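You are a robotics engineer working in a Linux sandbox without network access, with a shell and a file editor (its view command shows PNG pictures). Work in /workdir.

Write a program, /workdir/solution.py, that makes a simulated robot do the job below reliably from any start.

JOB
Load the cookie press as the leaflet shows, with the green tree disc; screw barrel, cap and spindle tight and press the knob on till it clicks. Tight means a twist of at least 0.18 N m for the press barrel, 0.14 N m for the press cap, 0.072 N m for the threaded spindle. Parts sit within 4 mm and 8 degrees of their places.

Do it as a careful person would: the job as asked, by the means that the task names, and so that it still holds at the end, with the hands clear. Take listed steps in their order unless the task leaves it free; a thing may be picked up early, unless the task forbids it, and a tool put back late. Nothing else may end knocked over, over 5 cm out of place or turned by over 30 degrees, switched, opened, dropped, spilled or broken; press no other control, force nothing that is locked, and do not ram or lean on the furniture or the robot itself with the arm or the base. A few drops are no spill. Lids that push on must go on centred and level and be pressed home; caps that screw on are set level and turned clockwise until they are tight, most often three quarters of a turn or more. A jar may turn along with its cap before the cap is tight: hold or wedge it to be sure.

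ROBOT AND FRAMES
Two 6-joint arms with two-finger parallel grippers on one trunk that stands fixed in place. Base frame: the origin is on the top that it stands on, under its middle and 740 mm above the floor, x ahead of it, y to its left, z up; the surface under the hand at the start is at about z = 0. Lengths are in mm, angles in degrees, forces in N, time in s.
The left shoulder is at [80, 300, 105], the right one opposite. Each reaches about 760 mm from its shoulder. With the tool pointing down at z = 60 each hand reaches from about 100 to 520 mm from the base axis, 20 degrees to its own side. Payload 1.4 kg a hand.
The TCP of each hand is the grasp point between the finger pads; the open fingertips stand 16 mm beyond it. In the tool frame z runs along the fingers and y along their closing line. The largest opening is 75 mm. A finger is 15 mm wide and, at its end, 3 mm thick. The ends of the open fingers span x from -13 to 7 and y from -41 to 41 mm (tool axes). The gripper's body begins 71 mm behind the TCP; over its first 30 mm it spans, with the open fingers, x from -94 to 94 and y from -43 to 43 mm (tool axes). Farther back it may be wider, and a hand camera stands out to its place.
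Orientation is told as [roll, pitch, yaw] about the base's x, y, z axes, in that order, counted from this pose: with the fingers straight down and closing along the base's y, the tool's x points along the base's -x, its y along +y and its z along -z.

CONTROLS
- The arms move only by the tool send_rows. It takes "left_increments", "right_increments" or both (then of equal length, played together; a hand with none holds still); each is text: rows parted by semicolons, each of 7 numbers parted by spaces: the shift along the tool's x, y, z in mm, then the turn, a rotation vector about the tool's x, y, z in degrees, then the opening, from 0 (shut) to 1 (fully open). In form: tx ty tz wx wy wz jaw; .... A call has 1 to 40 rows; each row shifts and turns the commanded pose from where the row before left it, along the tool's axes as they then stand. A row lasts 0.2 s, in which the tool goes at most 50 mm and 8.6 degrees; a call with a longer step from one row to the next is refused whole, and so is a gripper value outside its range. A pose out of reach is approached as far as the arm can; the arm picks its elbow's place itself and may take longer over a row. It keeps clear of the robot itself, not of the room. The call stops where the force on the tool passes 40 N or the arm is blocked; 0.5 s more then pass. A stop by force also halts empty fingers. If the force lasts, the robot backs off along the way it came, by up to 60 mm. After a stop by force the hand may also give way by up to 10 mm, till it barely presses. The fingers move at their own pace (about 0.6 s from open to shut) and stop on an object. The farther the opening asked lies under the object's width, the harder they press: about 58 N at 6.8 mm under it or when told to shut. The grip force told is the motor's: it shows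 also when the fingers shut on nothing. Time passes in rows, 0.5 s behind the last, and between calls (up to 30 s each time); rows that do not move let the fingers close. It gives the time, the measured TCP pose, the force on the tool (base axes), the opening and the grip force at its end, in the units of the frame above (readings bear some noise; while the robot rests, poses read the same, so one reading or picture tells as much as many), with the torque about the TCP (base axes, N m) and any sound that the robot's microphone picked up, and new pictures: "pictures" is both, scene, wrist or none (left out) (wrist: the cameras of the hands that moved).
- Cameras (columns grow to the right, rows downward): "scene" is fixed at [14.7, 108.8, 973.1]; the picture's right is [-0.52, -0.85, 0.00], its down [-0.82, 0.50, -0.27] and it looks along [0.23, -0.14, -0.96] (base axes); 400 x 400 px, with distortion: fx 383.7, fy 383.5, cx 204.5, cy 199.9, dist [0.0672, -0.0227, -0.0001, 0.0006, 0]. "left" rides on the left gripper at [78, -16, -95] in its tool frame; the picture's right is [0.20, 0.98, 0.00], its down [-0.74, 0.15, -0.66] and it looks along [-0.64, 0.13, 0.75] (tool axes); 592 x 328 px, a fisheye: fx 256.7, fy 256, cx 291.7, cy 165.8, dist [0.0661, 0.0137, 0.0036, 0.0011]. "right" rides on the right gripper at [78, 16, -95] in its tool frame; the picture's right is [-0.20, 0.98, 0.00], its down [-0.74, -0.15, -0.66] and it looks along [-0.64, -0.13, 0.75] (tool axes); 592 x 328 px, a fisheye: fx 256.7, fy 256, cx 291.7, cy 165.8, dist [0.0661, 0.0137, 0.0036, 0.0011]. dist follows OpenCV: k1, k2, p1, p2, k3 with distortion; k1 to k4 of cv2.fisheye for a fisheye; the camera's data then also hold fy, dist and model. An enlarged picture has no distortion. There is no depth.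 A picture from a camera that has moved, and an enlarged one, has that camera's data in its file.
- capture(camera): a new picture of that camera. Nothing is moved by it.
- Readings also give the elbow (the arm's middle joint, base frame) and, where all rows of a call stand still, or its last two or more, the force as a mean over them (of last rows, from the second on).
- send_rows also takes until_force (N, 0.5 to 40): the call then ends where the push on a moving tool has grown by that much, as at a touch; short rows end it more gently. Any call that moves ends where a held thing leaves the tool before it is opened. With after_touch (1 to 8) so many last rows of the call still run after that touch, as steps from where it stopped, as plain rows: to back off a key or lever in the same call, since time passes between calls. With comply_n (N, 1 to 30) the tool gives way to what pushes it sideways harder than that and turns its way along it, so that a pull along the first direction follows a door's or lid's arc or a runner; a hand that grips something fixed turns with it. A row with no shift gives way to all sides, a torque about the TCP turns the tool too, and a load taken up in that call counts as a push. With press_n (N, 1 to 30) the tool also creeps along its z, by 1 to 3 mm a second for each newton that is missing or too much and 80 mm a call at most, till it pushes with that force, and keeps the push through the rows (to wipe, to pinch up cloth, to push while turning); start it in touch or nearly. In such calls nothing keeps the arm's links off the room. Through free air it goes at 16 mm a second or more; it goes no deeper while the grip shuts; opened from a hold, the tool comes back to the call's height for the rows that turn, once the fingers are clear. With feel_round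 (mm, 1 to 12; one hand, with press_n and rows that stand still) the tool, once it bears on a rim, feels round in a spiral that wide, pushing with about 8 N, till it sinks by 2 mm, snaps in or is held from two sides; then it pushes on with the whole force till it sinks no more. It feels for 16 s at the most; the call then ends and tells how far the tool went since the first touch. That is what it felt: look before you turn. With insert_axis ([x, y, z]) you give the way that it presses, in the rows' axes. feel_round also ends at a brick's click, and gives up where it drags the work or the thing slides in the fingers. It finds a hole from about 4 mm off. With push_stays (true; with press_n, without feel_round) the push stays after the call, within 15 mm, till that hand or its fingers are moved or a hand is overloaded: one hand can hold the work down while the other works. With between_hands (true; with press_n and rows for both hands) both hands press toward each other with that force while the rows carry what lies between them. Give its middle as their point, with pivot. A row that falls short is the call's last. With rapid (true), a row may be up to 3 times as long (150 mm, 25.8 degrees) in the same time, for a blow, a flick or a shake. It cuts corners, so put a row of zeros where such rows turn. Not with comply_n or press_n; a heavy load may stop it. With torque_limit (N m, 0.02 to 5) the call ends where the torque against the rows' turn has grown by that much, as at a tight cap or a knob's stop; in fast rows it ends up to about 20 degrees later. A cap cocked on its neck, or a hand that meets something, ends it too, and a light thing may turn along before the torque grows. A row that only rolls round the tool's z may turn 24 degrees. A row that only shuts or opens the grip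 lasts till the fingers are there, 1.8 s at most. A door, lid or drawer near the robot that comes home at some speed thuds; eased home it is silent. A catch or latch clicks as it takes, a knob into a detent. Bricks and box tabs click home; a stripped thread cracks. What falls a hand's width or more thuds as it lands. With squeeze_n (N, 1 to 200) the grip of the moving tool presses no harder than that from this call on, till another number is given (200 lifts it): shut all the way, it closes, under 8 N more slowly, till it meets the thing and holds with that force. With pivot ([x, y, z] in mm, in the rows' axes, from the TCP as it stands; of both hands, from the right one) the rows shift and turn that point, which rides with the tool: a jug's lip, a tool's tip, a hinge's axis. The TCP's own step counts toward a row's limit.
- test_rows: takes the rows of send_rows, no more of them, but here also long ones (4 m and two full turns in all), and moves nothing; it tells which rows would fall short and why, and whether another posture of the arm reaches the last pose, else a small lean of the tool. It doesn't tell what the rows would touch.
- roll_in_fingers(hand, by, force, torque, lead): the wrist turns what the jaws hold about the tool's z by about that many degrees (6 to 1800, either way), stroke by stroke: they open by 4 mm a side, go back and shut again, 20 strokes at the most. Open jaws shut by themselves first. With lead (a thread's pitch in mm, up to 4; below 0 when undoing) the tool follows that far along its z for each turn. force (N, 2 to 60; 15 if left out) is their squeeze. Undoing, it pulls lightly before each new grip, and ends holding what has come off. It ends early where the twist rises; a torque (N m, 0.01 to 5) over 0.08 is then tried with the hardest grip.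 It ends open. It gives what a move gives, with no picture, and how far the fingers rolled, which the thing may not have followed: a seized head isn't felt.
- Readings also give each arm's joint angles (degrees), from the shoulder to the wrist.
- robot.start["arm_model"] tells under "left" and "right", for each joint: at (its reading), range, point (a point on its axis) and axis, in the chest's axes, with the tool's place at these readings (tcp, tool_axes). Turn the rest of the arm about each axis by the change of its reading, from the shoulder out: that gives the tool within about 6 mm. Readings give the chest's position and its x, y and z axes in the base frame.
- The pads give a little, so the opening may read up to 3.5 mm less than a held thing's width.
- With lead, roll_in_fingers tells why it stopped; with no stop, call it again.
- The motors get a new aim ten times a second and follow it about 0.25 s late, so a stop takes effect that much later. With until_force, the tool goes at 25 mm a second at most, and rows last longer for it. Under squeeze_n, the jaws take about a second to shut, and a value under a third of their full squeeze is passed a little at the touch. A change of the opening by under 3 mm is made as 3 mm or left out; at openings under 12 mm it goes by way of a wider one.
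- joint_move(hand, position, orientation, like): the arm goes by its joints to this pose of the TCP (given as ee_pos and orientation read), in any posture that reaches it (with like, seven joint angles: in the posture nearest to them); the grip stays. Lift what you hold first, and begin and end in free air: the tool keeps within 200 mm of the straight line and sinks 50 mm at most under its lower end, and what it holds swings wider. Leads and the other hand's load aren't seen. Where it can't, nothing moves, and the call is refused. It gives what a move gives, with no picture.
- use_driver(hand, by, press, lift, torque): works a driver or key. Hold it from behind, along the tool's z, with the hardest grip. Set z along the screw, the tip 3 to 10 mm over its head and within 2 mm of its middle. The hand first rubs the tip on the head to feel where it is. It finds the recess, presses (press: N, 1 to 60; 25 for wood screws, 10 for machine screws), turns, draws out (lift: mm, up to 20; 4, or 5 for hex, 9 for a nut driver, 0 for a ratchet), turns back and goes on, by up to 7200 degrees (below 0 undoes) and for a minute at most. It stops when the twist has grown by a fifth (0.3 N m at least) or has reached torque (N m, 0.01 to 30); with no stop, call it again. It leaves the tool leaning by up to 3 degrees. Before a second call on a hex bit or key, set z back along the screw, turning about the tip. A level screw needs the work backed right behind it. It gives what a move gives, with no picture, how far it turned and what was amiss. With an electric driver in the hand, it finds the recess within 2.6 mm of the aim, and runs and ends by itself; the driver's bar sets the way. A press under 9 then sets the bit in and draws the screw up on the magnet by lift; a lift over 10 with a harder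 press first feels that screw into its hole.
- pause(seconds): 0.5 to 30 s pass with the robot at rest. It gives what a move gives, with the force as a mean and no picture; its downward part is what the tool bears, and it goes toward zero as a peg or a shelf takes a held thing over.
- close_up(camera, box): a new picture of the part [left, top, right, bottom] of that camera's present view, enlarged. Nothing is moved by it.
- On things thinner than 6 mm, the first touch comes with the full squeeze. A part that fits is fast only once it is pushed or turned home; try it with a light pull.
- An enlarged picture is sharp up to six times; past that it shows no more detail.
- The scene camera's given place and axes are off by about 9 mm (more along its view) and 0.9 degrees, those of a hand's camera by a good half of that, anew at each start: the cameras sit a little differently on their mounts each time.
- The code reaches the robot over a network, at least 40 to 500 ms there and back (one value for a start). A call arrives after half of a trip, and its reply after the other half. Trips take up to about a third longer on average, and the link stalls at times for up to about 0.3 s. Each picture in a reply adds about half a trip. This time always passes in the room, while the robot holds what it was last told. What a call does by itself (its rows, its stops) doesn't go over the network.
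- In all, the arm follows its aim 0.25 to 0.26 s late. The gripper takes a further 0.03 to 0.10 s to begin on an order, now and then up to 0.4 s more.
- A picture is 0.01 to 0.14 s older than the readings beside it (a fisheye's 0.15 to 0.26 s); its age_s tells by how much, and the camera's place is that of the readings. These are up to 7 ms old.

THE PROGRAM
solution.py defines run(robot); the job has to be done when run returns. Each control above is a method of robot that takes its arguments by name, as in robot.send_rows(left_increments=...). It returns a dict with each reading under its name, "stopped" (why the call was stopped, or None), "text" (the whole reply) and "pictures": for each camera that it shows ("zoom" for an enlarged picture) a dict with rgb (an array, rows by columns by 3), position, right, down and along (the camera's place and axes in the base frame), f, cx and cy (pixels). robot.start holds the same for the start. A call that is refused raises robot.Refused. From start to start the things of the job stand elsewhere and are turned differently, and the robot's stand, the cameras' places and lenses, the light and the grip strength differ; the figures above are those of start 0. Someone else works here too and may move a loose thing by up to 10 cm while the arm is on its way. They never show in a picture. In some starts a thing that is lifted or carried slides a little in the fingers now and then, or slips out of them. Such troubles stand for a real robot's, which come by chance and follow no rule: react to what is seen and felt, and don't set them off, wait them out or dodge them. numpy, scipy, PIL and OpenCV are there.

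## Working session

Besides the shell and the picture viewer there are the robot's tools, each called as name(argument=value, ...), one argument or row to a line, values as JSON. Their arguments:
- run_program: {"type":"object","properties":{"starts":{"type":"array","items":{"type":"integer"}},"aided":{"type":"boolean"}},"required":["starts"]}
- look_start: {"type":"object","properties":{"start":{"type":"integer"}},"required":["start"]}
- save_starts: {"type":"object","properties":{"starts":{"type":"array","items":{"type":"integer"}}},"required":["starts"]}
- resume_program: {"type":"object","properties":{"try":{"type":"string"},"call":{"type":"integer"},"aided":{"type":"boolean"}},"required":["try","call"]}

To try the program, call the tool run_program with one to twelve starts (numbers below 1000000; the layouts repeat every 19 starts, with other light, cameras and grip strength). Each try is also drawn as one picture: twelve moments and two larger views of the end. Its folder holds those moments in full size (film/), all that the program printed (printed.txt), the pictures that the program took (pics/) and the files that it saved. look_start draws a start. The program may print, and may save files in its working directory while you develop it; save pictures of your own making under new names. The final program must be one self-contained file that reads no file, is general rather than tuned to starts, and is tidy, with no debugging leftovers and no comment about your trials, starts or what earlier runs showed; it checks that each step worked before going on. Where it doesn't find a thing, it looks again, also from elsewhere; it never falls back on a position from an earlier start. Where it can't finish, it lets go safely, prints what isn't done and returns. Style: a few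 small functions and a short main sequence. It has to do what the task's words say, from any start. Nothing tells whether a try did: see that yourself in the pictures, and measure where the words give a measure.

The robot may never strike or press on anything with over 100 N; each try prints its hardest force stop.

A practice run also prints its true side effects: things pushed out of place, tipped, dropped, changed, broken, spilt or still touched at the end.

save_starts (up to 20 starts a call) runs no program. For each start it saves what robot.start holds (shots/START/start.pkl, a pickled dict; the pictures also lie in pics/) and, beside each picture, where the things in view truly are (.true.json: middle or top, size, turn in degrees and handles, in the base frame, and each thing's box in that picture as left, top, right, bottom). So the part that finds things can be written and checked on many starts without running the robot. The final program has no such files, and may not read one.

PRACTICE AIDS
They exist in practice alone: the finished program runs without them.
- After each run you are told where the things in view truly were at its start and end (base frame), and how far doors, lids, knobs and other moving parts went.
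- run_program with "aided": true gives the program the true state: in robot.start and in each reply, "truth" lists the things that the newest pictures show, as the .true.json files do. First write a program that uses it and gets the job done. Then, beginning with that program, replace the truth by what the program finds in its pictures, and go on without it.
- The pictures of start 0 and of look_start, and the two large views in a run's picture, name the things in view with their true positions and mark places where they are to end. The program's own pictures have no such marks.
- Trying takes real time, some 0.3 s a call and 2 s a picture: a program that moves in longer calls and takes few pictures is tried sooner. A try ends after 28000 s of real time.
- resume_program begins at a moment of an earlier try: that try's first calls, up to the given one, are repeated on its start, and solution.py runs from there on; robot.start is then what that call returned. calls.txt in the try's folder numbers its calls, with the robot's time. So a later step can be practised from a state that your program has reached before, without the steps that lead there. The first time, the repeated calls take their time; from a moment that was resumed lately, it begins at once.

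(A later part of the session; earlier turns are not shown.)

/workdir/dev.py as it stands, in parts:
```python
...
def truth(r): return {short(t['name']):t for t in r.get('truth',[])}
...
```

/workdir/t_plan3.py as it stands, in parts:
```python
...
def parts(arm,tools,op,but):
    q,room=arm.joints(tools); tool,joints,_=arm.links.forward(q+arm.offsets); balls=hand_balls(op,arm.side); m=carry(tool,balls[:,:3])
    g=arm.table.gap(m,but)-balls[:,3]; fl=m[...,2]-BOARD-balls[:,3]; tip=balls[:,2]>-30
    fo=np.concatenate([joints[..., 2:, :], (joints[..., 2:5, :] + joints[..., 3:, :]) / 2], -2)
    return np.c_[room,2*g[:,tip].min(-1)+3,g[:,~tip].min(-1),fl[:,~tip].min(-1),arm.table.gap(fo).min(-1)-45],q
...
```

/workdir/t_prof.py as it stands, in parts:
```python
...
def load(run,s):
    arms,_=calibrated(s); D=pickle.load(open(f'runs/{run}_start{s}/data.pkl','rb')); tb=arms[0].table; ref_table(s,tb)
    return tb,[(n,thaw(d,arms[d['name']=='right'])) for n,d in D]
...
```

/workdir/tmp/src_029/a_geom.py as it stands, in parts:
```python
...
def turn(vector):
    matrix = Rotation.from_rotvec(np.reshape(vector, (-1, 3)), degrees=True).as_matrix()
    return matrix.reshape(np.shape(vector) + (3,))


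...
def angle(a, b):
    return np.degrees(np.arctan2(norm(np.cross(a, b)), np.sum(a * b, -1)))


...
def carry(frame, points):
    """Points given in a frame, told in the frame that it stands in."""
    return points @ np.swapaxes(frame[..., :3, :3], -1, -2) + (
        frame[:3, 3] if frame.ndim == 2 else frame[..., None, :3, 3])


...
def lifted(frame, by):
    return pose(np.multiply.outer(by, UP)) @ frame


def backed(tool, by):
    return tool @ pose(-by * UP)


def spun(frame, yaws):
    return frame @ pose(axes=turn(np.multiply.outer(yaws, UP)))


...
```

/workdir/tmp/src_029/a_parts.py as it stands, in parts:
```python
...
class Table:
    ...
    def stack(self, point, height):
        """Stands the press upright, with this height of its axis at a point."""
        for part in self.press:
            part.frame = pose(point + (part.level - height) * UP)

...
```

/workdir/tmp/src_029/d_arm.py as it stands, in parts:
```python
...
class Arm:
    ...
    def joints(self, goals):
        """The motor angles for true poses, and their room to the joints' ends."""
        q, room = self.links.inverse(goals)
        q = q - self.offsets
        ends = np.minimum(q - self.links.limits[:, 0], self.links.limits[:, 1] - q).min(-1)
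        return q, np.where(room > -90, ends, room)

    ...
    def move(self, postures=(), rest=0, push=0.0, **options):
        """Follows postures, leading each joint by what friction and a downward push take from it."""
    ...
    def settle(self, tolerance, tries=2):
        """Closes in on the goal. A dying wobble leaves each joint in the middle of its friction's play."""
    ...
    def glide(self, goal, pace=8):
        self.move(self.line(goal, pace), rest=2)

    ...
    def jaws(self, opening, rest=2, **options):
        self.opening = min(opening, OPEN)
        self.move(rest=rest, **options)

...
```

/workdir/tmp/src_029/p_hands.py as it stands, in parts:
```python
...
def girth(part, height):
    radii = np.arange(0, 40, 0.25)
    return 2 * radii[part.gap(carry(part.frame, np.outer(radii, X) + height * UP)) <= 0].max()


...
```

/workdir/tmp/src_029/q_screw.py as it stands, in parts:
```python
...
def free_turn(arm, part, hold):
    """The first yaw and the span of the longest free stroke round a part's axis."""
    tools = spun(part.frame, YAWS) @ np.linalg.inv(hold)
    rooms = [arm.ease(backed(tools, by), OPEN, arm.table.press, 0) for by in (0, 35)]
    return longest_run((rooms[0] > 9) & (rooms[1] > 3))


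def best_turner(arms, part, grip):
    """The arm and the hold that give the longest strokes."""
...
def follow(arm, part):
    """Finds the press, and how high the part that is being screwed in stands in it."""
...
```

```bash
cd /workdir; cat harness.py; cat lg.sh; cat dry.py; ls; ls runs | tail -30
```

```text
"""dev wrapper round core.run: logs steps, fits and truth"""
from off import *
import builtins
def install(robot,pics=True):
    st=types.SimpleNamespace(n=0,table=None,arms=None)
    def T(n):
        t=robot.truth
        if n not in t or 'ring' not in t: return ''
        r=np.array(t['ring']['centre'],float); c=np.array(t[n]['centre'],float)
        return f"| T {c-r*[1,1,0] if norm((c-r)[:2])<30 and n!='ring' else c} t{t[n]['tilt']:.0f} y{t[n]['yaw']:.0f}"
    plain=core.sight; pm=core.match; last=[]
    def match(*a):
        m=pm(*a); last.append(round(float(m),2)); return m
    core.match=match
    def sight(parts,views,shift,tilt,pivot,others,*more):
        p=parts[0]; c0=p.middle; a0=p.axis; last.clear(); ok=plain(parts,views,shift,tilt,pivot,others,*more); st.n+=1; name=f'f{robot.n:03d}_{st.n:03d}_{p.name}'
        if pics: cv2.imwrite(name+'.jpg',np.hstack([draw(v,parts,others=others) for v in views]),[1,85])
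        log('  fit',name,sys._getframe(1).f_code.co_name,'' if ok else 'FAILED',last,'at',np.round(p.at(0),1),'moved',np.round(p.middle-c0,1),'tilt',round(angle(p.axis,UP),1),'by',round(angle(p.axis,a0),1),T(p.name)); return ok
    core.sight=sight
    def wrap(name,before=None,after=None):
        f=getattr(core,name)
        def g(*a,**k):
            if before: log('>>',name,robot.n,before(*a,**k))
            r=f(*a,**k)
            if after: log('<<',name,after(r,*a,**k))
            return r
        setattr(core,name,g)
    pitch=lambda h:round(np.degrees(np.arctan2(-h[0,2],-h[2,2])))
    wrap('stance',None,lambda r,arms,p,aside:f'{r.arm.name} score {r.score:.1f} pitch {pitch(np.linalg.inv(r.tool))} aside {aside}' if r.arm else f'none score 0 pitch - aside {aside}')
    wrap('best_turner',None,lambda r,arms,p,g:f'{r[0].name} pitch {pitch(r[1])} span {core.free_turn(r[0],p,r[1])[1]}')
    wrap('vantages',None,lambda r,*a:f'{r[0].arm.name} score {r[0].score:.1f}')
    enter=core.Watcher.__enter__
    def wenter(w):
        enter(w); line=(w.arm.aim@w.arm.mount)[:3,3]-w.table.press[0].at(w.rim)
        log('<< watcher',w.arm.name,'NONE' if w.arm.parked else f'dist {norm(line):.0f} slant {angle(line,UP):.0f} ease {float(w.arm.ease(w.arm.aim,OPEN)):.0f} side {90-abs(90-angle(line*[1,1,0],w.holder.tool[:3,1]*[1,1,0])):.0f}'); return w
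    core.Watcher.__enter__=wenter
    wrap('rim_edge',None,lambda r,p,v,rad,h:f'{rad} {r:.2f}')
    wrap('tell_ends',None,lambda r,a,p:f'axis {np.round(p.axis,2)} {T(p.name)}')
    wrap('lay_aside',lambda a:a.load.name)
    wrap('withdraw',lambda a:a.name)
    wrap('take',None,lambda r,a,p,**k:f'{r.name} w {r.width} {T(p.name)}')
    wrap('colour_shows',None,lambda r,*a:r)
    wrap('astray',None,lambda r,tb,p,h:f'{np.round(r,1)} {T(p.name)}')
    wrap('stroke',None,lambda r,arm,p,h,s,sp,f:f'{s-r:.0f} deg {np.array(p.twists[-6:])} base {np.median(p.twists[:15]):.2f} {T("ring")} {T(p.name)}')
    wrap('search',lambda a,t,n:n)
    wrap('put_in',lambda arms,a:a.load.name+' '+a.name)
    def chart(r,tb,views,*a):
        pickle.dump(([freeze(v) for v in views],robot.start,tb),open(f'survey{robot.n}.pkl','wb'))
        return ' '.join(f'{n} {np.round(p.middle)} t{angle(p.axis,UP):.0f}' for n,p in tb.parts.items())
    wrap('chart',None,chart); wrap('find',None,lambda r,t,p,*a:f'{p.name} {r:.2f}')
    def begin(arms,tb,part):
        if pics: mark(robot,arms,tb,'at_'+part.name)
        return part.name.upper()+f' cpu {time.process_time():.0f}'
    wrap('assemble',begin,lambda r,a,t,p:T(p.name))
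    look=core.Watcher.look
    def wlook(w):
        r=look(w); a=w.part.at(0)-w.table.seat(0)[:3,3]; log('<< look',r,'est',np.round(a,1),'drift',np.round(carry(w.drift,w.part.at(0))-w.part.at(0),1),T(w.part.name)); return r
    core.Watcher.look=wlook
    def pr(*a): builtins.print(*a); log('!!',*a)
    core.print=pr
def mark(robot,arms,tb,name):
    keep=[(a.robot,a.reply) for a in arms]
    for a in arms: a.robot=None; a.reply=None
    pickle.dump((arms,tb,robot.n,robot.truth),open(f'{name}.pkl','wb'))
    for a,k in zip(arms,keep): a.robot,a.reply=k
def dev_run(robot):
    robot=Spy(robot); install(robot)
    try: core.run(robot)
    except Exception: log(traceback.format_exc()); print(traceback.format_exc()[-900:])
    log('END',robot.n,robot.clock,f'cpu {time.process_time():.0f}')
def dev_resume(robot,path,step,last='knob'):
    robot=Spy(robot); arms,tb,robot.n,robot.truth=pickle.load(open(f'/workdir/runs/{path}/at_{step}.pkl','rb')); install(robot)
    for a in arms: a.robot=robot
    try:
        for n in list(PLACES)[list(PLACES).index(step):list(PLACES).index(last)+1]: core.assemble(arms,tb,tb.parts[n])
        park(arms)
    except Exception: log(traceback.format_exc()); print(traceback.format_exc()[-900:])
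# lg.sh RUN : compact log
sed "s/TRUTH ring/T/; s/  */ /g; s/\['stops so far[^]]*\]//" runs/$1/log.txt | cut -c1-${2:-200}
"""python dry.py N.. : blind dry run of core.run on detected tables"""
from off import *
import importlib, harness, dev
src=open('/workdir/fake.py').read(); exec(src[src.index('class Fake'):src.index('import off\n_resume')])
class Blind(Fake):
    width=40
    def send_rows(s,**kw):
        r=Fake.send_rows(s,**kw)
        for h in('left','right'):
            if h+'_increments' in kw:
                o=float(kw[h+'_increments'].split()[-1])*75; s.r[h+'_grip_width']=o if o>0 else s.width
        s.r['text']='snap'; return dict(s.r)
    def capture(s,camera):
        p=s.close_up(camera,[0,0,10,10])['pictures']['zoom']; return dict(pictures={camera:dict(s.start['pictures'][camera],**{k:p[k] for k in('position','right','down','along')})})
n=int(sys.argv[1]); d=f'/workdir/tmp/fake{sys.argv[2]}_start{n}'; os.makedirs(d,exist_ok=True); os.chdir(d)
f=Blind(n); cal,_=calibrated(n); det=pickle.load(open(f'/workdir/tmp/table{n}.pkl','rb'))[0]
if n==18: ref=Table(); ref_table(n,ref); det.parts['piston']=ref.parts['piston']
def calibrate(arms,views):
    for a,c in zip(arms,cal): a.offsets,a.mount=c.offsets,c.mount; a.note(a.reading)
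    log('views',len(views))
def find(table,part,views,votes): part.frame=det.parts[part.name].frame; return 1
core.calibrate=calibrate; core.find_leaflet=lambda v:det.leaflet; core.find=find; core.colour_votes=lambda *a:None; core.sight=lambda *a:True; core.rim_edge=lambda p,v,r,h:float((r==21)==bool(int(sys.argv[2]))); core.colour_shows=lambda *a:True
now=[None]; asm=core.assemble
def assemble(arms,tb,p): now[:]=[p,tb]; f.width=girth(p,GRIPS[p.name].height)-1; asm(arms,tb,p)
core.assemble=assemble; core.is_tight=lambda p:len(p.twists)>2 and now[0].at(0)[2]-now[1].press[0].at(0)[2]-PLACES[now[0].name].seat<0.3
t=time.time(); robot=Spy(f); harness.install(robot,False); core.run(robot); dev.F.flush()
L=open('log.txt').read().split('\n')
print(n,robot.n,'calls',round(f.r['clock']),'s cpu',round(time.time()-t),*[l for l in L if l.startswith('views')],*[l.split()[2][0]+l.split()[4]+'/'+l.split()[6]+'A'*(l.split()[-1]=='True') for l in L if l.startswith('<< stance')],'|',*[l.split()[2][0]+l.split()[4]+':'+l.split()[6] for l in L if l.startswith('<< best_turner')],'|',*[l.split()[2][0]+'/'.join(l.split()[4::2]) for l in L if l.startswith('<< watcher')])
__pycache__
ba.py
build.sh
cal
core.py
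dev.py
dry.py
dry2.py
ed.py
errfit.py
errfit2.py
fake.py
harness.py
kin.py
lg.sh
mont.py
off.py
pics
ref
runs
shots
solution.py
src
start0
t_abs.py
t_base.py
t_cal.py
t_calib.py
t_col.py
t_design.py
t_dir.py
t_dith.py
t_err.py
t_find.py
t_find2.py
t_hand.py
t_lay.py
t_look.py
t_match.py
t_plan.py
t_plan2.py
t_plan3.py
t_prof.py
t_ref.py
t_rim.py
t_rim2.py
t_rim3.py
t_rz.py
t_seen.py
t_span.py
t_st.py
t_stiff.py
t_tips.py
t_v2.py
t_v3.py
t_view.py
tmp
vis.py
025_start6
025_start7
026_start11
026_start2
027_start0
027_start1
027_start10
027_start3
027_start6
027_start7
028_start21
028_start23
028_start27
028_start28
028_start30
028_start31
028_start32
028_start33
029_start34
029_start35
029_start36
029_start37
029_start38
029_start39
029_start40
029_start41
029_start42
029_start43
029_start44
029_start45
```

```bash
cd /workdir; cat dev.py | head -70; cat off.py | head -60; awk '/>> assemble.*SPINDLE/{p=1} p' runs/029_start42/log.txt | grep -n "" | sed -n '1,400p' | grep -E "stroke|assemble|best_turner|!!" | cut -c1-220
```

```text
"""dev harness: logs every call to log.txt and keeps replies in log.pkl"""
import sys; sys.path.insert(0,'/workdir')
import pickle, time, traceback, numpy as np
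import core
from core import *
np.set_printoptions(precision=2,suppress=True,linewidth=220)
F=None
def log(*a):
    global F
    if F is None: F=open('log.txt','w')
    print(*a,file=F,flush=True)
def extra(r): return [l for l in r['text'].split('\n') if not l.startswith(('left_','right_','chest','clock')) and 'allow a turn' not in l and 'times; it has' not in l]
def short(n): return n.replace('press ','').replace('chilled ','').replace('threaded ','').replace('nose ','').replace(' log','').replace('tree ','')
def truth(r): return {short(t['name']):t for t in r.get('truth',[])}
class Spy:
    def __init__(s,robot): s.robot=robot; s.start=robot.start; s.Refused=robot.Refused; s.n=0; s.clock=0; s.truth=truth(robot.start)
    def __getattr__(s,name):
        def call(**kw):
            r=getattr(s.robot,name)(**kw); s.n+=1; s.clock=r.get('clock',s.clock); new=truth(r)
            for k,t in new.items():
                if k in s.truth and t['centre'][2]<70 and s.truth[k]['centre'][2]<70 and norm(np.subtract(t['centre'],s.truth[k]['centre']))>20: log('** MOVED',k,s.n,s.truth[k]['centre'],t['centre'],t['tilt'])
            s.truth.update(new)
            h=[k[:-11] for k in kw if k.endswith('_increments')] or ([kw['hand']] if 'hand' in kw else [])
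            o={k:v for k,v in kw.items() if not k.endswith('_increments') and k!='pictures'}
            if h:
                h=h[0]; n=kw.get(h+'_increments','').count(';')+1
                log(f' #{s.n} {s.clock} {h[0]} n{n}',o or '',r[h+'_ee_pos'],r[h+'_orientation'],'F',r.get(h+'_mean force',r[h+'_force']),r[h+'_moment'],'w',r[h+'_grip_width'],r[h+'_finger_force'],r['stopped'] or '',extra(r) or '')
            return r
        return call
def freeze(v):
    d={k:x for k,x in v.__dict__.items() if k not in ('tones','fingers','hues')}; a=d.pop('arm'); d['name']=a.name; d['offsets']=a.offsets; d['mount']=a.mount; return d
def thaw(d,arm=None):
    v=View.__new__(View); v.__dict__.update(d); v.arm=arm; v.grain=d.get('grain',1.0); return v

def true_part(T,name,yawsign=1):
    t=T[name]; p=Part(name); c=np.array(t['centre'],float); ax=UP
    p.frame=standing(c-ax*p.height/2,ax); return p
def draw(view,parts,scale=1,col=(0,255,255),fing=False,others=()):
    im=cv2.resize(view.rgb[...,::-1].copy(),None,fx=scale,fy=scale,interpolation=cv2.INTER_CUBIC)
    if fing:
        m=cv2.resize(view.fingers.astype(np.uint8),None,fx=scale,fy=scale); cv2.drawContours(im,cv2.findContours(m,cv2.RETR_LIST,cv2.CHAIN_APPROX_NONE)[0],-1,(255,0,255),1)
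    for p in parts:
        P,_=p.edges(view.eye,2.0); px=view.project(P); ok=view.clear(px)
        for b in [*parts,*others]: ok&=~b.hides(P,view.eye)
        for u in (px[ok]+0.5)*scale-0.5: cv2.circle(im,tuple(int(v) for v in u*8),6,col,-1,cv2.LINE_AA,3)
    return im
"""offline helpers"""
from dev import *
import glob, json, types
from mont import mont, scatter
def tru(s): return truth({'truth':json.load(open(f'/workdir/shots/{s%19}/pics/000_scene.true.json'))['things']})
def survey(s):
    f=glob.glob(f'/workdir/runs/00[678]_start{s}/survey.pkl')[0]
    vs,st=pickle.load(open(f,'rb')); rb=types.SimpleNamespace(start=st)
    tb=Table(); arms=[Arm(rb,'left',tb),Arm(rb,'right',tb)]
    return arms,[thaw(d,arms[d['name']=='right']) for d in vs]
def calibrated(s):
    vs,st=pickle.load(open(f'/workdir/cal/{s}.pkl','rb')); rb=types.SimpleNamespace(start=st)
    tb=Table(); arms=[Arm(rb,'left',tb),Arm(rb,'right',tb)]; views=[thaw(d,arms[d['name']=='right']) for d in vs]
    for v in views: v.arm.offsets=v.offsets; v.arm.mount=v.mount
    return arms,views
import os
def ref_table(s,tb):
    P,G=pickle.load(open(f'/workdir/ref/{s}.pkl','rb')); T=tru(s)
    for n in P: tb.parts[n]=Part(n,frame=P[n])
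    t=T['leaflet']; R=turn((t['yaw']+90)*UP); foot=np.array(t['centre'])*[1,1,0]-96*R[:,0]
    Rl=R@turn(25*Y); tb.leaflet=(G@pose(foot+Rl@[40,0,146],Rl),np.array([40,210,150]))
    for k in (-62,62): tb.fixtures.append(pillar('disc2',carry(G,(T['disc']['centre']+k*turn(T['disc']['yaw']*UP)@X)*[1,1,0]),24,24))
    return G
def setup(robot):
    s=int(os.getcwd().split('start')[-1]); robot=Spy(robot)
    vs,st=pickle.load(open(f'/workdir/cal/{s}.pkl','rb')); tb=Table(); now=robot.start; robot.start=st
    arms=[Arm(robot,'left',tb),Arm(robot,'right',tb)]; robot.start=now
    for d in vs: a=arms[d['name']=='right']; a.offsets=d['offsets']; a.mount=d['mount']
    for a in arms: a.read(now); a.order=a.reading; a.goal=a.q
    ref_table(s,tb); watch(robot); return robot,arms,tb

def watch(robot):
    """log every single-view fit with an overlay"""
    plain=core.fit; count=[0]
    def fit(parts,views,*a,**k):
        f0=parts[0].frame.copy(); c0=parts[0].middle; m=plain(parts,views,*a,**k); p=parts[0]
        if len(views)<=2:
            count[0]+=1; name=f'f{robot.n:03d}_{count[0]:02d}_{p.name}'
            cv2.imwrite(name+'.jpg',draw(views[-1],parts,others=k.get('others',a[3] if len(a)>3 else ())),[1,90])
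            log('  fit',name,round(m,2),'at',np.round(p.at(0),1),'moved',np.round(p.middle-c0,1),'tilt',round(angle(p.axis,UP),1),'by',round(angle(p.axis,f0[:3,2]),1))
        return m
    core.fit=fit
def rel(robot,*names):
    T=robot.truth; r=np.array(T['ring']['centre'])
    log('  TRUTH ring',r,T['ring']['yaw'],T['ring']['tilt'],*[f"{n} {np.array(T[n]['centre'])-r*[1,1,0]} yaw {T[n]['yaw']} tilt {T[n]['tilt']}" for n in names])

def mark(robot,arms,tb,name,**extra):
    """checkpoint for resume_program"""
    keep=[(a.robot,a.reply,a.lens) for a in arms]
    for a in arms: a.robot=None; a.reply=None
    pickle.dump((arms,tb,robot.n,robot.truth,extra),open(f'{name}.pkl','wb'))
    for a,k in zip(arms,keep): a.robot,a.reply,a.lens=k
    log('MARK',name,robot.n); print('MARK',name,robot.n)
def resume(robot,path):
    robot=Spy(robot); arms,tb,robot.n,robot.truth,extra=pickle.load(open(f'/workdir/runs/{path}.pkl','rb'))
    for a in arms: a.robot=robot
    watch(robot); return robot,arms,tb
def trace():
    plain=Arm.send
    def send(a,postures,**k):
1:>> assemble 360 SPINDLE cpu 200
68:<< stroke 54 deg [0.08 0.08 0.03] base 0.08 | T [240. -24.  12.] t2 y-157 | T [  0.  -8. 187.] t2 y-113
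76:<< best_turner right pitch 36 span 96
90:<< stroke 96 deg [0.08 0.03 0.11 0.09 0.06 0.1 ] base 0.08 | T [239. -26.  11.] t0 y-159 | T [  0.   1. 181.] t0 y164
103:<< stroke 96 deg [0.06 0.1  0.05 0.07 0.12 0.12] base 0.08 | T [239. -27.  11.] t0 y-161 | T [ -1.   1. 180.] t0 y69
117:<< stroke 96 deg [0.12 0.12 0.13 0.06 0.1  0.08] base 0.08 | T [239. -27.  11.] t0 y-162 | T [  0.   0. 179.] t0 y-28
132:<< stroke 96 deg [0.1  0.08 0.11 0.06 0.05 0.09] base 0.08 | T [239. -29.  11.] t1 y-164 | T [ -2.   1. 178.] t1 y-127
145:<< stroke 102 deg [0.05 0.09 0.06 0.11 0.09 0.09] base 0.08 | T [239. -30.  11.] t0 y-166 | T [ -1.   1. 176.] t0 y132
158:<< stroke 102 deg [0.09 0.09 0.12 0.09 0.08 0.07] base 0.08 | T [239. -31.  11.] t0 y-168 | T [ -1.   0. 175.] t0 y25
171:<< stroke 102 deg [0.08 0.07 0.11 0.11 0.07 0.11] base 0.08 | T [239. -32.  11.] t1 y-170 | T [ -2.   0. 174.] t1 y-71
186:<< stroke 102 deg [0.07 0.11 0.06 0.08 0.1  0.11] base 0.08 | T [239. -33.  11.] t0 y-172 | T [ -1.   0. 173.] t0 y-173
199:<< stroke 102 deg [0.1  0.11 0.1  0.13 0.08 0.06] base 0.08 | T [239. -35.  11.] t0 y-174 | T [ -1.   0. 172.] t0 y83
212:<< stroke 102 deg [0.08 0.06 0.1  0.12 0.09 0.1 ] base 0.08 | T [239. -36.  11.] t0 y-176 | T [ -1.   1. 171.] t0 y-14
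227:<< stroke 102 deg [0.09 0.1  0.09 0.09 0.08 0.11] base 0.08 | T [238. -37.  11.] t1 y-178 | T [ -2.   0. 170.] t1 y-117
241:<< stroke 108 deg [0.11 0.12 0.13 0.06 0.07 0.08] base 0.08 | T [238. -39.  11.] t1 y179 | T [ -1.   1. 169.] t1 y136
257:<< stroke 108 deg [0.08 0.12 0.1  0.05 0.1  0.1 ] base 0.08 | T [238. -40.  11.] t0 y177 | T [ -1.   0. 167.] t0 y27
271:<< stroke 108 deg [0.1  0.13 0.13 0.1  0.09 0.11] base 0.08 | T [238. -42.  11.] t0 y174 | T [ -1.   0. 166.] t0 y-77
286:<< stroke 108 deg [0.11 0.1  0.13 0.15 0.18 0.15] base 0.08 | T [224. -50.  12.] t3 y115 | T [  6.   2. 167.] t3 y175
302:<< stroke 108 deg [0.15 0.18 0.15 0.19 0.13 0.19] base 0.08 | T [207. -46.  12.] t3 y18 | T [  7.  -1. 167.] t3 y75
315:<< stroke 102 deg [0.13 0.19 0.16 0.18 0.17 0.11] base 0.08 | T [198. -38.  12.] t2 y-79 | T [  3.  -3. 166.] t2 y-25
320:!! spindle: the spindle doesn't get tight
331:<< best_turner right pitch 30 span 96
341:<< stroke 48 deg [0.16 0.18 0.17 0.11 0.26 0.3 ] base 0.08 | T [188. -47.  11.] t1 y-126 | T [  2.   3. 166.] t1 y-72
347:<< assemble | T [  0.   0. 166.] t0 y-73
348:>> assemble 628 KNOB cpu 267
359:!! knob: the knob is not where it should be
```

```bash
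cd /workdir; awk '/>> assemble.*SPINDLE/{p=1} p' runs/029_start42/log.txt | awk '/<< stroke/{n++} n>=11 && n<13' | cut -c1-230
```

```text
<< stroke 102 deg [0.08 0.06 0.1  0.12 0.09 0.1 ] base 0.08 | T [239. -36.  11.] t0 y-176 | T [ -1.   1. 171.] t0 y-14
 #520 1469.2 r n3  [237.3, -37.3, 211.8] [2.7, -35.9, 2.2] F [1.19, 2.2, 1.15] [-0.03, 0.05, 0.06] w 38.4 0.1  
 #521 1474.3 r n21  [239.7, -42.7, 212.3] [2.0, -36.4, 104.7] F [-4.2, -1.98, -4.1] [-0.01, -0.1, -0.06] w 38.4 0.0  
  fit f522_196_spindle follow  [0.47, 0.46] at [244.7 -40.2 117.1] moved [0.9 0.1 0.2] tilt 0.9 by 0.9 | T [  0.   0. 171.] t0 y-14
  fit f522_197_ring find_press  [0.56, 0.55] at [243.1 -39.2   0.5] moved [-2.2  0.8 -0.8] tilt 0.7 by 0.7 | T [239. -36.  11.] t0 y-176
 #523 1477.5 r n3  [240.2, -42.7, 212.8] [2.1, -36.4, 104.8] F [-4.86, -1.69, -4.36] [0.0, -0.14, -0.13] w 38.4 0.0  
 #524 1483.5 r n26  [239.0, -43.0, 212.5] [2.1, -36.1, 105.1] F [-0.6, -0.1, 0.3] [-0.02, 0.02, 0.01] w 38.4 0.0  
 #525 1489.5 r n26  [239.6, -42.6, 211.0] [2.0, -36.1, 104.8] F [3.4, 1.1, 3.5] [-0.01, -0.02, 0.01] w 38.4 0.0  
 #526 1491.1 r n3 {'squeeze_n': 200} [239.7, -42.5, 211.0] [2.0, -36.1, 104.7] F [-2.97, -1.67, -0.64] [0.14, -0.02, 0.09] w 20.8 59.1  
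 #527 1492.7 r n4  [240.2, -45.5, 208.0] [2.6, -35.0, 104.3] F [-1.6, 0.0, 12.9] [0.29, -0.02, 0.01] w 20.8 59.2  
 #528 1494.3 r n4  [234.7, -50.1, 204.4] [2.5, -34.1, 80.3] F [1.4, 2.6, 17.5] [0.22, -0.06, 0.09] w 20.8 59.4  
 #529 1496.0 r n4  [230.1, -49.9, 202.6] [1.8, -33.0, 55.3] F [1.1, -0.3, 16.1] [0.21, -0.12, 0.09] w 20.8 59.2  
 #530 1497.6 r n4  [229.8, -46.0, 202.3] [1.3, -32.8, 30.4] F [2.2, -1.3, 17.8] [0.26, -0.12, 0.08] w 20.8 58.8  
 #531 1499.2 r n4  [229.5, -41.0, 202.9] [0.5, -33.1, 5.7] F [3.5, -1.3, 19.7] [0.15, 0.01, 0.11] w 20.8 59.2  
 #532 1500.8 r n4  [235.7, -39.1, 209.9] [2.3, -35.3, 2.4] F [-0.7, -4.0, -0.3] [-0.04, 0.22, 0.02] w 20.8 59.1  
<< stroke 102 deg [0.09 0.1  0.09 0.09 0.08 0.11] base 0.08 | T [238. -37.  11.] t1 y-178 | T [ -2.   0. 170.] t1 y-117
 #533 1502.4 r n3  [236.7, -38.8, 209.7] [2.3, -35.7, 2.3] F [0.66, 1.35, 2.61] [-0.09, 0.08, 0.06] w 37.8 0.0  
 #534 1507.4 r n21  [238.0, -44.1, 211.4] [1.8, -36.1, 104.6] F [-1.39, 0.33, -1.46] [-0.07, -0.09, -0.06] w 37.8 0.0  
  fit f535_198_spindle follow  [0.46, 0.47] at [244.4 -41.8 116. ] moved [2.4 1.  0.1] tilt 1.1 by 1.1 | T [  0.   0. 170.] t0 y-117
  fit f535_199_ring find_press  [0.55, 0.55] at [242.9 -40.5   0.9] moved [-2.2  0.7 -0.3] tilt 0.8 by 0.8 | T [239. -37.  11.] t0 y-178
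 #536 1510.7 r n3  [239.5, -43.9, 211.4] [1.7, -36.2, 104.7] F [-4.89, -1.77, -4.25] [-0.02, -0.08, -0.08] w 37.8 0.1  
 #537 1512.3 r n3 {'squeeze_n': 200} [239.8, -43.7, 211.6] [2.0, -36.2, 104.5] F [-5.25, -1.94, -1.16] [0.0, -0.07, -0.07] w 20.4 58.5  
 #538 1514.0 r n4  [239.6, -46.5, 208.4] [2.6, -35.2, 104.1] F [0.6, 2.4, 18.5] [0.03, 0.05, -0.09] w 20.4 59.2  
 #539 1515.7 r n4  [235.5, -46.5, 207.1] [2.4, -35.1, 84.1] F [1.9, 1.1, 17.6] [0.14, 0.08, 0.12] w 20.4 58.7  
 #540 1517.3 r n4  [233.7, -47.3, 205.7] [2.2, -34.5, 62.1] F [1.8, 1.1, 13.9] [0.19, -0.06, 0.13] w 20.4 59.0  
 #541 1519.0 r n4  [231.6, -47.3, 203.3] [1.8, -33.5, 41.3] F [2.7, 0.0, 17.4] [0.28, -0.17, 0.06] w 20.4 59.2  
 #542 1520.6 r n4  [230.6, -44.4, 203.5] [1.1, -33.6, 20.5] F [3.2, -2.2, 17.2] [0.19, -0.03, 0.07] w 20.4 59.2  
 #543 1522.2 r n4  [231.5, -41.8, 203.9] [0.8, -33.7, -0.7] F [2.4, -1.8, 20.2] [0.04, 0.1, 0.08] w 20.4 59.2  
 #544 1523.8 r n4  [237.5, -39.8, 210.7] [2.7, -36.0, -3.7] F [-1.0, -4.1, 0.1] [0.04, 0.15, 0.04] w 20.4 59.1  
```

```bash
cd /workdir; grep -h ">> assemble.*KNOB" runs/029_start*/log.txt; for s in 34 35 36 37 38 39 40 41 42 43 44 45; do echo -n "$s: "; awk '/>> assemble.*SPINDLE/{p=1} />> assemble.*KNOB/{p=0} p' runs/029_start$s/log.txt | grep -E "best_turner|stroke" | awk '/best_turner/{printf "%s ",$0} /stroke/{a[n++]=$0} END{print ""; for(i=n-3;i<n;i++) print "    " a[i]}' | cut -c1-150; done
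```

```text
>> assemble 579 KNOB cpu 237
>> assemble 930 KNOB cpu 500
>> assemble 645 KNOB cpu 268
>> assemble 802 KNOB cpu 430
>> assemble 805 KNOB cpu 376
>> assemble 615 KNOB cpu 242
>> assemble 573 KNOB cpu 246
>> assemble 678 KNOB cpu 306
>> assemble 628 KNOB cpu 267
>> assemble 628 KNOB cpu 302
>> assemble 654 KNOB cpu 295
>> assemble 789 KNOB cpu 368
34: << best_turner right pitch 30 span 84 
    << stroke 96 deg [0.07 0.03 0.08 0.04 0.06 0.1 ] base 0.07 | T [233. -73.  11.] t1 y-159 | T [ -1.   1. 168.] t1 y101
    << stroke 96 deg [0.06 0.1  0.1  0.07 0.08 0.06] base 0.07 | T [233. -73.  11.] t0 y-160 | T [  0.   0. 166.] t0 y5
    << stroke 96 deg [0.08 0.06 0.   0.13 0.23 0.21] base 0.07 | T [225. -77.  11.] t1 y166 | T [  1.   0. 166.] t1 y-91
35: << best_turner right pitch 36 span 90 
    << stroke 102 deg [0.06 0.07 0.08 0.05 0.05 0.05] base 0.08 | T [252. -58.  11.] t0 y141 | T [  0.   1. 166.] t0 y-27
    << stroke 102 deg [0.05 0.05 0.13 0.15 0.15 0.18] base 0.08 | T [238. -64.  12.] t2 y88 | T [  5.   1. 166.] t2 y-129
    << stroke 51 deg [0.13 0.15 0.15 0.18 0.23 0.21] base 0.08 | T [227. -76.  12.] t3 y41 | T [  4.   6. 167.] t3 y-177
36: << best_turner right pitch 30 span 78 
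    << stroke 90 deg [0.1  0.09 0.09 0.09 0.12 0.06] base 0.08 | T [168.   7.  11.] t0 y-178 | T [ -1.  -1. 167.] t0 y45
    << stroke 90 deg [0.12 0.06 0.12 0.14 0.06 0.12] base 0.08 | T [168.   6.  11.] t0 y-178 | T [ -1.   0. 166.] t0 y-45
    << stroke 45 deg [0.12 0.14 0.06 0.12 0.2  0.2 ] base 0.08 | T [162.  -3.  11.] t1 y151 | T [  1.   2. 166.] t1 y-90
37: << best_turner left pitch 36 span 96 
    << stroke 90 deg [0.14 0.14 0.11 0.16 0.16 0.13] base 0.14 | T [189. -78.  11.] t0 y-159 | T [  0.   0. 167.] t0 y53
    << stroke 90 deg [0.16 0.13 0.17 0.16 0.14 0.23] base 0.14 | T [189. -78.  11.] t0 y-159 | T [  0.   1. 166.] t0 y-36
    << stroke 45 deg [0.17 0.16 0.14 0.23 0.26 0.33] base 0.14 | T [184. -66.  12.] t2 y169 | T [  1.  -5. 166.] t2 y-78
38: << best_turner right pitch 30 span 78 
    << stroke 90 deg [0.08 0.09 0.07 0.07 0.11 0.12] base 0.09 | T [172. -79.  11.] t0 y135 | T [ -1.   1. 166.] t0 y-36
    << stroke 90 deg [0.11 0.12 0.1  0.21 0.17 0.19] base 0.09 | T [162. -89.  12.] t2 y92 | T [  4.   3. 166.] t2 y-125
    << stroke 84 deg [0.17 0.19 0.21 0.16 0.22 0.19] base 0.09 | T [153. -90.  11.] t0 y11 | T [  0.   1. 166.] t0 y154
39: << best_turner right pitch 36 span 72 
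    << stroke 78 deg [0.13 0.14 0.16 0.14 0.12 0.11] base 0.12 | T [ 231. -176.   11.] t1 y162 | T [ -2.   0. 167.] t1 y34
    << stroke 78 deg [0.12 0.11 0.15 0.15 0.12 0.1 ] base 0.12 | T [ 230. -176.   11.] t0 y161 | T [ -1.  -1. 166.] t1 y-44
    << stroke 39 deg [0.15 0.15 0.12 0.1  0.23 0.22] base 0.12 | T [ 230. -181.   11.] t1 y151 | T [ -1.   2. 166.] t1 y-82
40: << best_turner right pitch 30 span 90 
    << stroke 102 deg [0.11 0.1  0.08 0.08 0.08 0.09] base 0.11 | T [225. -41.  11.] t0 y-166 | T [ -1.   0. 167.] t0 y39
    << stroke 102 deg [0.08 0.09 0.13 0.11 0.15 0.17] base 0.11 | T [225. -42.  11.] t0 y-168 | T [ -1.   0. 166.] t0 y-63
    << stroke 76 deg [0.11 0.15 0.17 0.19 0.27 0.24] base 0.11 | T [214. -47.  11.] t1 y129 | T [  2.   1. 166.] t1 y-133
41: << best_turner right pitch 30 span 90 
    << stroke 96 deg [0.13 0.09 0.08 0.12 0.1  0.1 ] base 0.10 | T [251. -63.  11.] t0 y159 | T [  0.  -1. 167.] t0 y21
    << stroke 96 deg [0.1  0.1  0.1  0.08 0.09 0.2 ] base 0.10 | T [251. -64.  11.] t0 y158 | T [ -1.   0. 166.] t0 y-75
    << stroke 51 deg [0.1  0.08 0.09 0.2  0.22 0.23] base 0.10 | T [242. -75.  12.] t3 y120 | T [  4.   7. 167.] t3 y-119
42: << best_turner right pitch 36 span 96 << best_turner right pitch 30 span 96 
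    << stroke 108 deg [0.15 0.18 0.15 0.19 0.13 0.19] base 0.08 | T [207. -46.  12.] t3 y18 | T [  7.  -1. 167.] t3 y75
    << stroke 102 deg [0.13 0.19 0.16 0.18 0.17 0.11] base 0.08 | T [198. -38.  12.] t2 y-79 | T [  3.  -3. 166.] t2 y-25
    << stroke 48 deg [0.16 0.18 0.17 0.11 0.26 0.3 ] base 0.08 | T [188. -47.  11.] t1 y-126 | T [  2.   3. 166.] t1 y-72
43: << best_turner right pitch 30 span 96 
    << stroke 102 deg [0.1  0.11 0.08 0.11 0.08 0.13] base 0.11 | T [203.   9.  11.] t0 y178 | T [ -1.   0. 167.] t0 y7
    << stroke 102 deg [0.08 0.13 0.14 0.08 0.22 0.2 ] base 0.11 | T [196.  -1.  11.] t1 y149 | T [  1.   3. 166.] t1 y-94
    << stroke 76 deg [0.08 0.22 0.2  0.19 0.25 0.23] base 0.11 | T [182.  -8.  12.] t3 y80 | T [  6.   4. 167.] t3 y-171
44: << best_turner right pitch 30 span 84 
    << stroke 90 deg [0.07 0.07 0.09 0.07 0.06 0.06] base 0.09 | T [235. -65.  11.] t0 y-168 | T [ -2.   0. 166.] t1 y-41
    << stroke 96 deg [0.06 0.06 0.06 0.16 0.14 0.15] base 0.09 | T [226. -73.  11.] t1 y161 | T [  2.   2. 166.] t1 y-131
    << stroke 45 deg [0.06 0.16 0.14 0.15 0.2  0.26] base 0.09 | T [216. -81.  11.] t1 y121 | T [  2.   2. 166.] t1 y-175
45: << best_turner left pitch 36 span 84 
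    << stroke 96 deg [0.15 0.11 0.17 0.17 0.1  0.1 ] base 0.13 | T [216. -91.  11.] t0 y-159 | T [  0.   1. 166.] t1 y-11
    << stroke 96 deg [0.1  0.1  0.15 0.23 0.22 0.33] base 0.13 | T [217. -82.  11.] t0 y161 | T [  0.  -1. 166.] t0 y-97
    << stroke 72 deg [0.23 0.22 0.33 0.21 0.33 0.35] base 0.13 | T [219. -69.  12.] t1 y95 | T [ -1.  -4. 166.] t1 y-163
```

```bash
cd /workdir; cat > solution.py <<'E'
from harness import *
def stroke2(robot,arm,part,hold,start,span,force,scale,gain):
    pieces=int(span/26+1); sink=0; out=[]
    arm.move(rest=3,push=np.linspace(0,force*scale,4)); t0=np.array(robot.truth['ring']['centre'],float)
    for angles in np.split(np.linspace(0,span,4*pieces+1)[1:],pieces):
        sink=np.clip(sink+gain*(force-arm.force[2]),-4,10)
        tools=spun(lifted(part.frame,-sink),start-angles)@np.linalg.inv(hold)
        arm.move(arm.joints(tools)[0],push=force*scale)
        T=robot.truth; d=(np.array(T['spindle']['centre'])-T['ring']['centre'])[:2]@turn((start-angles[-1])*UP)[:2,:2]
        out.append(f"[{arm.moment[2]:.2f} F{arm.force[2]:.0f} s{sink:.1f} {d[0]:.0f},{d[1]:.0f}]")
    arm.move(rest=3,push=np.linspace(force*scale,0,5)[1:])
    print(force,scale,gain,*out,'walk',np.round(np.array(robot.truth['ring']['centre'])-t0)[:2])
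    return start-span
def run(robot):
    robot=Spy(robot); s=os.getcwd().split('start')[-1]
    arms,tb,robot.n,robot.truth=pickle.load(open(f'/workdir/runs/029_start{s}/at_knob.pkl','rb'))
    for a in arms: a.robot=robot
    part=tb.parts['spindle']; th=THREADS['spindle']
    arm,hold=best_turner(arms,part,th.grip); opening=girth(part,th.grip.height)+16
    g=lambda yaw: spun(part.frame,yaw)@np.linalg.inv(hold)
    start,span=free_turn(arm,part,hold); print(arm.name,span,angle(hold[:3,2],-UP))
    go(arms,arm,backed(g(start),35)); arm.opening=opening; follow(arm,part)
    for force,scale,gain in ((19,1,0),(19,0.8,0),(19,1,0.3),(19,0.85,0.3),(19,0.7,0.3),(26,0.85,0.3),(13,0.85,0.3),(19,0.55,0.3)):
        arm.glide(g(start),7); arm.settle(1.5); arm.jaws(0,squeeze_n=200)
        yaw=stroke2(robot,arm,part,hold,start,span,force,scale,gain)
        tb.stack(np.append(carry(arm.tool@hold,th.grip.height*UP)[:2],tb.press[0].at(0)[2]),0)
        arm.jaws(opening); start,span=free_turn(arm,part,hold); start=yaw+(start-yaw+90)%360-90
        arm.move(arm.joints(g(np.linspace(yaw,start,int(abs(start-yaw)/6)+2)))[0],rest=2); follow(arm,part)
E
```

```text
(no output)
```

resume_program(
  try="029_start42",
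  call=628,
  aided=true,
)

```text
start 42: the program crashed; ended at 1716 s after 0 calls; force stops 0; side effects: none; picture: runs/030_start42/film.png
truly, at the start (base frame, mm): press nose ring middle [242.0, -25.0, 11.0], turned -78.0 degrees; tree disc middle [237.0, 204.0, 23.0], turned -104.0 degrees; chilled dough log middle [343.0, 198.0, 47.0], turned 176.0 degrees; piston middle [392.0, -191.0, 18.0], turned -105.0 degrees; press barrel middle [392.0, 64.0, 24.0], turned 65.0 degrees; press cap middle [392.0, -110.0, 18.0], turned 83.0 degrees; threaded spindle middle [340.0, -250.0, 62.0], turned -90.0 degrees; press knob middle [277.0, -184.0, 18.0], turned -16.0 degrees; star disc middle [252.0, 264.0, 23.0], turned -104.0 degrees; parts board middle [290.0, -200.0, 18.0], turned -90.0 degrees; disc board middle [290.0, 190.0, 11.0], turned -104.0 degrees; cross disc middle [222.0, 143.0, 23.0], turned -104.0 degrees; leaflet middle [543.0, -29.0, 133.0], turned -90.0 degrees
truly, at the end (base frame, mm): press nose ring middle [188.0, -47.0, 11.0], turned -126.0 degrees; tree disc middle [188.0, -47.0, 11.0], turned 129.0 degrees; chilled dough log middle [188.0, -48.0, 52.0], turned 110.0 degrees; press barrel middle [188.0, -47.0, 65.0], turned -169.0 degrees; press cap middle [188.0, -47.0, 119.0], turned -51.0 degrees; threaded spindle middle [188.0, -47.0, 166.0], turned -73.0 degrees; press knob middle [277.0, -184.0, 18.0], turned -16.0 degrees; star disc middle [252.0, 264.0, 23.0], turned -104.0 degrees; parts board middle [290.0, -200.0, 18.0], turned -90.0 degrees; disc board middle [290.0, 190.0, 11.0], turned -104.0 degrees; cross disc middle [222.0, 143.0, 23.0], turned -104.0 degrees; leaflet middle [544.0, -28.0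, 133.0], turned -90.0 degrees
Traceback (most recent call last):
  File "solution.py", line 1, in <module>
    from harness import *
ModuleNotFoundError: No module named 'harness'
```

```bash
cd /workdir; head -3 tmp/sol_dev.py; sed -i '1i import sys; sys.path.insert(0,"/workdir")' solution.py
```

```text
import sys; sys.path.insert(0,'/workdir')
from harness import *
def run(robot): dev_run(robot)
```

resume_program(
  try="029_start42",
  call=628,
  aided=true,
)

```text
start 42: the program ran to its end; ended at 1958 s after 102 calls; force stops 0; side effects: none; picture: runs/031_start42/film.png
truly, at the start (base frame, mm): press nose ring middle [242.0, -25.0, 11.0], turned -78.0 degrees; tree disc middle [237.0, 204.0, 23.0], turned -104.0 degrees; chilled dough log middle [343.0, 198.0, 47.0], turned 176.0 degrees; piston middle [392.0, -191.0, 18.0], turned -105.0 degrees; press barrel middle [392.0, 64.0, 24.0], turned 65.0 degrees; press cap middle [392.0, -110.0, 18.0], turned 83.0 degrees; threaded spindle middle [340.0, -250.0, 62.0], turned -90.0 degrees; press knob middle [277.0, -184.0, 18.0], turned -16.0 degrees; star disc middle [252.0, 264.0, 23.0], turned -104.0 degrees; parts board middle [290.0, -200.0, 18.0], turned -90.0 degrees; disc board middle [290.0, 190.0, 11.0], turned -104.0 degrees; cross disc middle [222.0, 143.0, 23.0], turned -104.0 degrees; leaflet middle [543.0, -29.0, 133.0], turned -90.0 degrees
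truly, at the end (base frame, mm): press nose ring middle [161.0, -10.0, 11.0], turned -103.0 degrees; press barrel middle [161.0, -10.0, 65.0], turned -147.0 degrees; press cap middle [161.0, -10.0, 119.0], turned -29.0 degrees; threaded spindle middle [161.0, -10.0, 166.0], turned -51.0 degrees; press knob middle [277.0, -184.0, 18.0], turned -16.0 degrees; star disc middle [252.0, 264.0, 23.0], turned -104.0 degrees; cross disc middle [222.0, 143.0, 23.0], turned -104.0 degrees; disc board middle [290.0, 190.0, 11.0], turned -104.0 degrees; parts board middle [290.0, -200.0, 18.0], turned -90.0 degrees; leaflet middle [544.0, -28.0, 133.0], turned -90.0 degrees
right 96 29.999999999999996
19 1 0 [0.20 F18 s0.0 1,1] [0.26 F20 s0.0 -1,1] [0.24 F17 s0.0 0,0] [0.26 F15 s0.0 0,0] walk [-9. -3.]
19 0.8 0 [0.20 F14 s0.0 1,0] [0.30 F18 s0.0 0,0] [0.18 F14 s0.0 1,-1] [0.21 F15 s0.0 -0,-1] walk [-8.  4.]
19 1 0.3 [0.22 F20 s0.9 1,1] [0.25 F20 s0.7 0,0] [0.22 F17 s0.3 -1,-1] [0.24 F18 s1.0 0,0] walk [-6.  1.]
19 0.85 0.3 [0.19 F17 s2.2 1,1] [0.25 F17 s2.8 0,0] [0.22 F16 s3.5 -1,-1] [0.23 F17 s4.5 -0,-1] walk [-3.  5.]
19 0.7 0.3 [0.23 F16 s2.1 0,0] [0.24 F14 s2.9 0,0] [0.18 F14 s4.3 0,0] [0.19 F16 s5.8 -0,-1] walk [ 3. 11.]
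26 0.85 0.3 [0.24 F22 s1.6 1,2] [0.26 F26 s2.9 0,0] [0.30 F22 s3.0 0,0] [0.25 F21 s4.0 0,0] walk [-9.  2.]
13 0.85 0.3 [0.22 F16 s0.6 0,0] [0.21 F14 s-0.4 0,0] [0.15 F8 s-0.7 1,-1] [0.14 F10 s0.9 -0,-1] walk [-2.  5.]
19 0.55 0.3 [0.20 F16 s3.2 0,0] [0.24 F16 s3.9 0,0] [0.19 F13 s4.9 0,0] [0.19 F16 s6.7 -0,-1] walk [ 4. 11.]
```

```bash
cd /workdir; cp tmp/sol_dev.py solution.py; awk '/>> put_in.*barrel/{p++} p==1' runs/029_start35/log.txt | head -50 | grep -v astray | cut -c1-190
```

```text
>> put_in 81 barrel left
 #82 252.7 l n26  [258.2, -28.3, 117.9] [-3.2, -62.8, -15.2] F [2.02, -5.13, -0.01] [0.1, 0.07, -0.08] w 46.7 51.1  
<< vantages right score 10.4
 #83 257.9 r n14  [202.4, -166.9, 141.9] [30.1, -22.4, 31.2] F [0.74, -0.39, 2.42] [-0.15, 0.07, -0.03] w 75.0 0.0  
<< watcher right dist 299 slant 56 ease 23 side 12
  fit f085_019_ring register  [0.28, 0.29] at [270.4 -21.1   0.1] moved [-2.4  2.6 -1.6] tilt 0.4 by 0.4 | T [263. -30.  11.] t0 y-75
  fit f085_020_barrel measure_load  [0.46, 0.46] at [272.  -21.8  43.7] moved [ 0.6 -0.1  0.1] tilt 0.5 by 0.9 | T [-2.  3. 94.] t1 y161
  fit f085_021_barrel register  [0.42, 0.42] at [270.8 -24.   45.5] moved [-1.3 -2.2  1.9] tilt 0.6 by 0.1 | T [-2.  3. 94.] t1 y161
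  fit f085_022_ring find_press  [0.28, 0.27] at [271.5 -26.1   2.5] moved [-1.2 -2.2  1.6] tilt 1.3 by 1.3 | T [263. -30.  11.] t0 y-75
<< look True est [ 0.1  4.  41.2] drift [ 3.4 -0.4 -0.2] | T [-2.  3. 94.] t1 y161
 #86 262.9 l n6  [256.1, -30.8, 101.1] [-3.2, -61.9, -15.2] F [-0.15, 1.08, 1.83] [0.14, -0.03, 0.07] w 46.5 50.3  
 #87 268.8 l n26  [257.9, -30.1, 101.7] [-4.0, -62.3, -14.3] F [-1.6, -5.9, 0.8] [0.05, -0.03, 0.05] w 46.5 50.8  
 #88 274.7 l n26  [257.7, -32.7, 105.0] [-4.8, -62.6, -13.9] F [0.2, 5.2, -1.9] [-0.06, 0.03, -0.07] w 46.5 50.5  
  fit f090_023_ring register  [0.32, 0.32] at [273.8 -23.1   1.4] moved [ 1.9  2.6 -1.1] tilt 0.4 by 0.4 | T [263. -30.  11.] t0 y-75
  fit f090_024_barrel measure_load  [0.48, 0.48] at [270.5 -27.7  30.5] moved [-0.3 -0.2 -0.1] tilt 0.6 by 0.4 | T [-3. -2. 82.] t1 y161
  fit f090_025_barrel register  [0.41, 0.43] at [269.6 -29.6  32.3] moved [-1.  -2.1  1.8] tilt 0.5 by 0.1 | T [-3. -2. 82.] t1 y161
  fit f090_026_ring find_press  [0.38, 0.38] at [271.7 -25.9   2. ] moved [-0.1  0.   0.8] tilt 0.6 by 0.6 | T [263. -30.  11.] t0 y-75
<< look True est [-1.3 -1.9 28.6] drift [ 2.6 -1.  -0.9] | T [-3. -2. 82.] t1 y161
 #91 278.7 l n3  [258.3, -31.3, 102.4] [-3.0, -62.8, -15.3] F [-0.21, 1.26, 1.76] [0.02, 0.13, -0.05] w 46.5 50.4  
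 #92 284.6 l n26  [259.3, -31.5, 103.2] [-3.6, -62.7, -14.5] F [0.1, -6.1, -0.9] [0.04, -0.01, 0.06] w 46.5 50.4  
 #93 290.5 l n26  [257.0, -32.5, 103.7] [-3.8, -62.9, -14.8] F [0.9, -0.6, -1.8] [0.01, 0.0, -0.01] w 46.5 50.4  
  fit f095_027_ring register  [0.32, 0.32] at [273.  -23.6   0.4] moved [ 1.2  2.1 -1.5] tilt 0.1 by 0.1 | T [263. -30.  11.] t0 y-75
  fit f095_028_barrel measure_load  [0.46, 0.47] at [270.4 -27.3  29.4] moved [-0.  -0.2  0.1] tilt 0.3 by 0.2 | T [-3. -1. 80.] t1 y161
  fit f095_029_barrel register  [0.42, 0.41] at [269.1 -29.4  31.3] moved [-1.2 -2.2  1.9] tilt 0.2 by 0.1 | T [-3. -1. 80.] t1 y161
  fit f095_030_ring find_press  [0.39, 0.38] at [271.6 -26.1   2. ] moved [-0.1 -0.3  0.7] tilt 0.6 by 0.6 | T [263. -30.  11.] t0 y-75
<< look True est [-1.4 -1.3 27.4] drift [ 2.5 -1.  -1.3] | T [-3. -1. 80.] t1 y161
 #96 294.8 l n3  [257.2, -32.4, 104.1] [-3.4, -63.1, -14.9] F [0.19, 1.64, 0.16] [-0.02, 0.11, -0.03] w 46.5 50.8  
 #97 300.7 l n26  [257.9, -30.4, 102.8] [-3.5, -63.1, -14.6] F [0.0, -3.9, 0.9] [0.04, 0.02, 0.0] w 46.5 50.5  
 #98 306.6 l n26  [259.8, -32.2, 106.1] [-4.2, -63.2, -13.9] F [-1.1, -3.8, -0.1] [-0.01, -0.02, 0.05] w 46.5 50.3  
  fit f100_031_ring register  [0.32, 0.32] at [273.4 -23.8   0. ] moved [ 1.6  2.1 -2. ] tilt 0.1 by 0.1 | T [263. -30.  11.] t0 y-75
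  fit f100_032_barrel measure_load  [0.41, 0.41] at [272.1 -27.3  31.4] moved [-0.6 -0.2 -0.3] tilt 0.8 by 0.6 | T [-2. -2. 83.] t1 y161
  fit f100_033_barrel register  [0.42, 0.41] at [270.2 -30.2  33.5] moved [-2.1 -3.   2.1] tilt 0.6 by 0.2 | T [-2. -2. 83.] t1 y161
  fit f100_034_ring find_press  [0.37, 0.36] at [272.6 -24.7   1.7] moved [0.9 1.1 0.3] tilt 0.4 by 0.4 | T [263. -30.  11.] t0 y-75
<< look True est [-0.7 -2.4 29.7] drift [ 2.8 -0.1 -1.4] | T [-2. -2. 83.] t1 y161
 #101 310.4 l n3  [260.7, -30.0, 104.5] [-3.1, -63.2, -14.9] F [0.03, -3.8, 0.4] [0.02, 0.08, -0.03] w 46.5 51.0  
 #102 316.3 l n26  [258.3, -32.2, 104.1] [-3.5, -63.6, -15.1] F [1.5, -2.5, 0.5] [0.03, -0.01, -0.06] w 46.5 50.7  
 #103 322.2 l n26  [260.5, -29.9, 104.3] [-2.6, -63.6, -15.0] F [-0.6, 0.0, 0.2] [0.08, 0.03, 0.04] w 46.5 50.5  
  fit f105_035_ring register  [0.32, 0.31] at [273.7 -23.   -0. ] moved [ 1.   1.9 -1.8] tilt 0.1 by 0.1 | T [263. -30.  11.] t0 y-75
  fit f105_036_barrel measure_load  [0.44, 0.44] at [273.9 -24.1  30.1] moved [ 0.4 -0.   0.3] tilt 0.1 by 0.0 | T [-1.  0. 81.] t2 y161
  fit f105_037_barrel register  [0.4, 0.4] at [272.4 -26.6  32.2] moved [-1.7 -2.5  2.1] tilt 0.3 by 0.2 | T [-1.  0. 81.] t2 y161
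  fit f105_038_ring find_press  [0.37, 0.37] at [272.9 -24.8   1.8] moved [0.2 0.1 0.3] tilt 0.4 by 0.4 | T [263. -30.  11.] t0 y-75
<< look True est [ 0.9  0.6 28.3] drift [ 3.3  0.6 -1.8] | T [-1.  0. 81.] t2 y161
 #106 328.1 l n9  [262.1, -31.4, 95.6] [-3.8, -64.8, -13.4] F [-1.62, 1.3, 7.14] [0.23, 0.11, 0.02] w 46.5 50.4  
```

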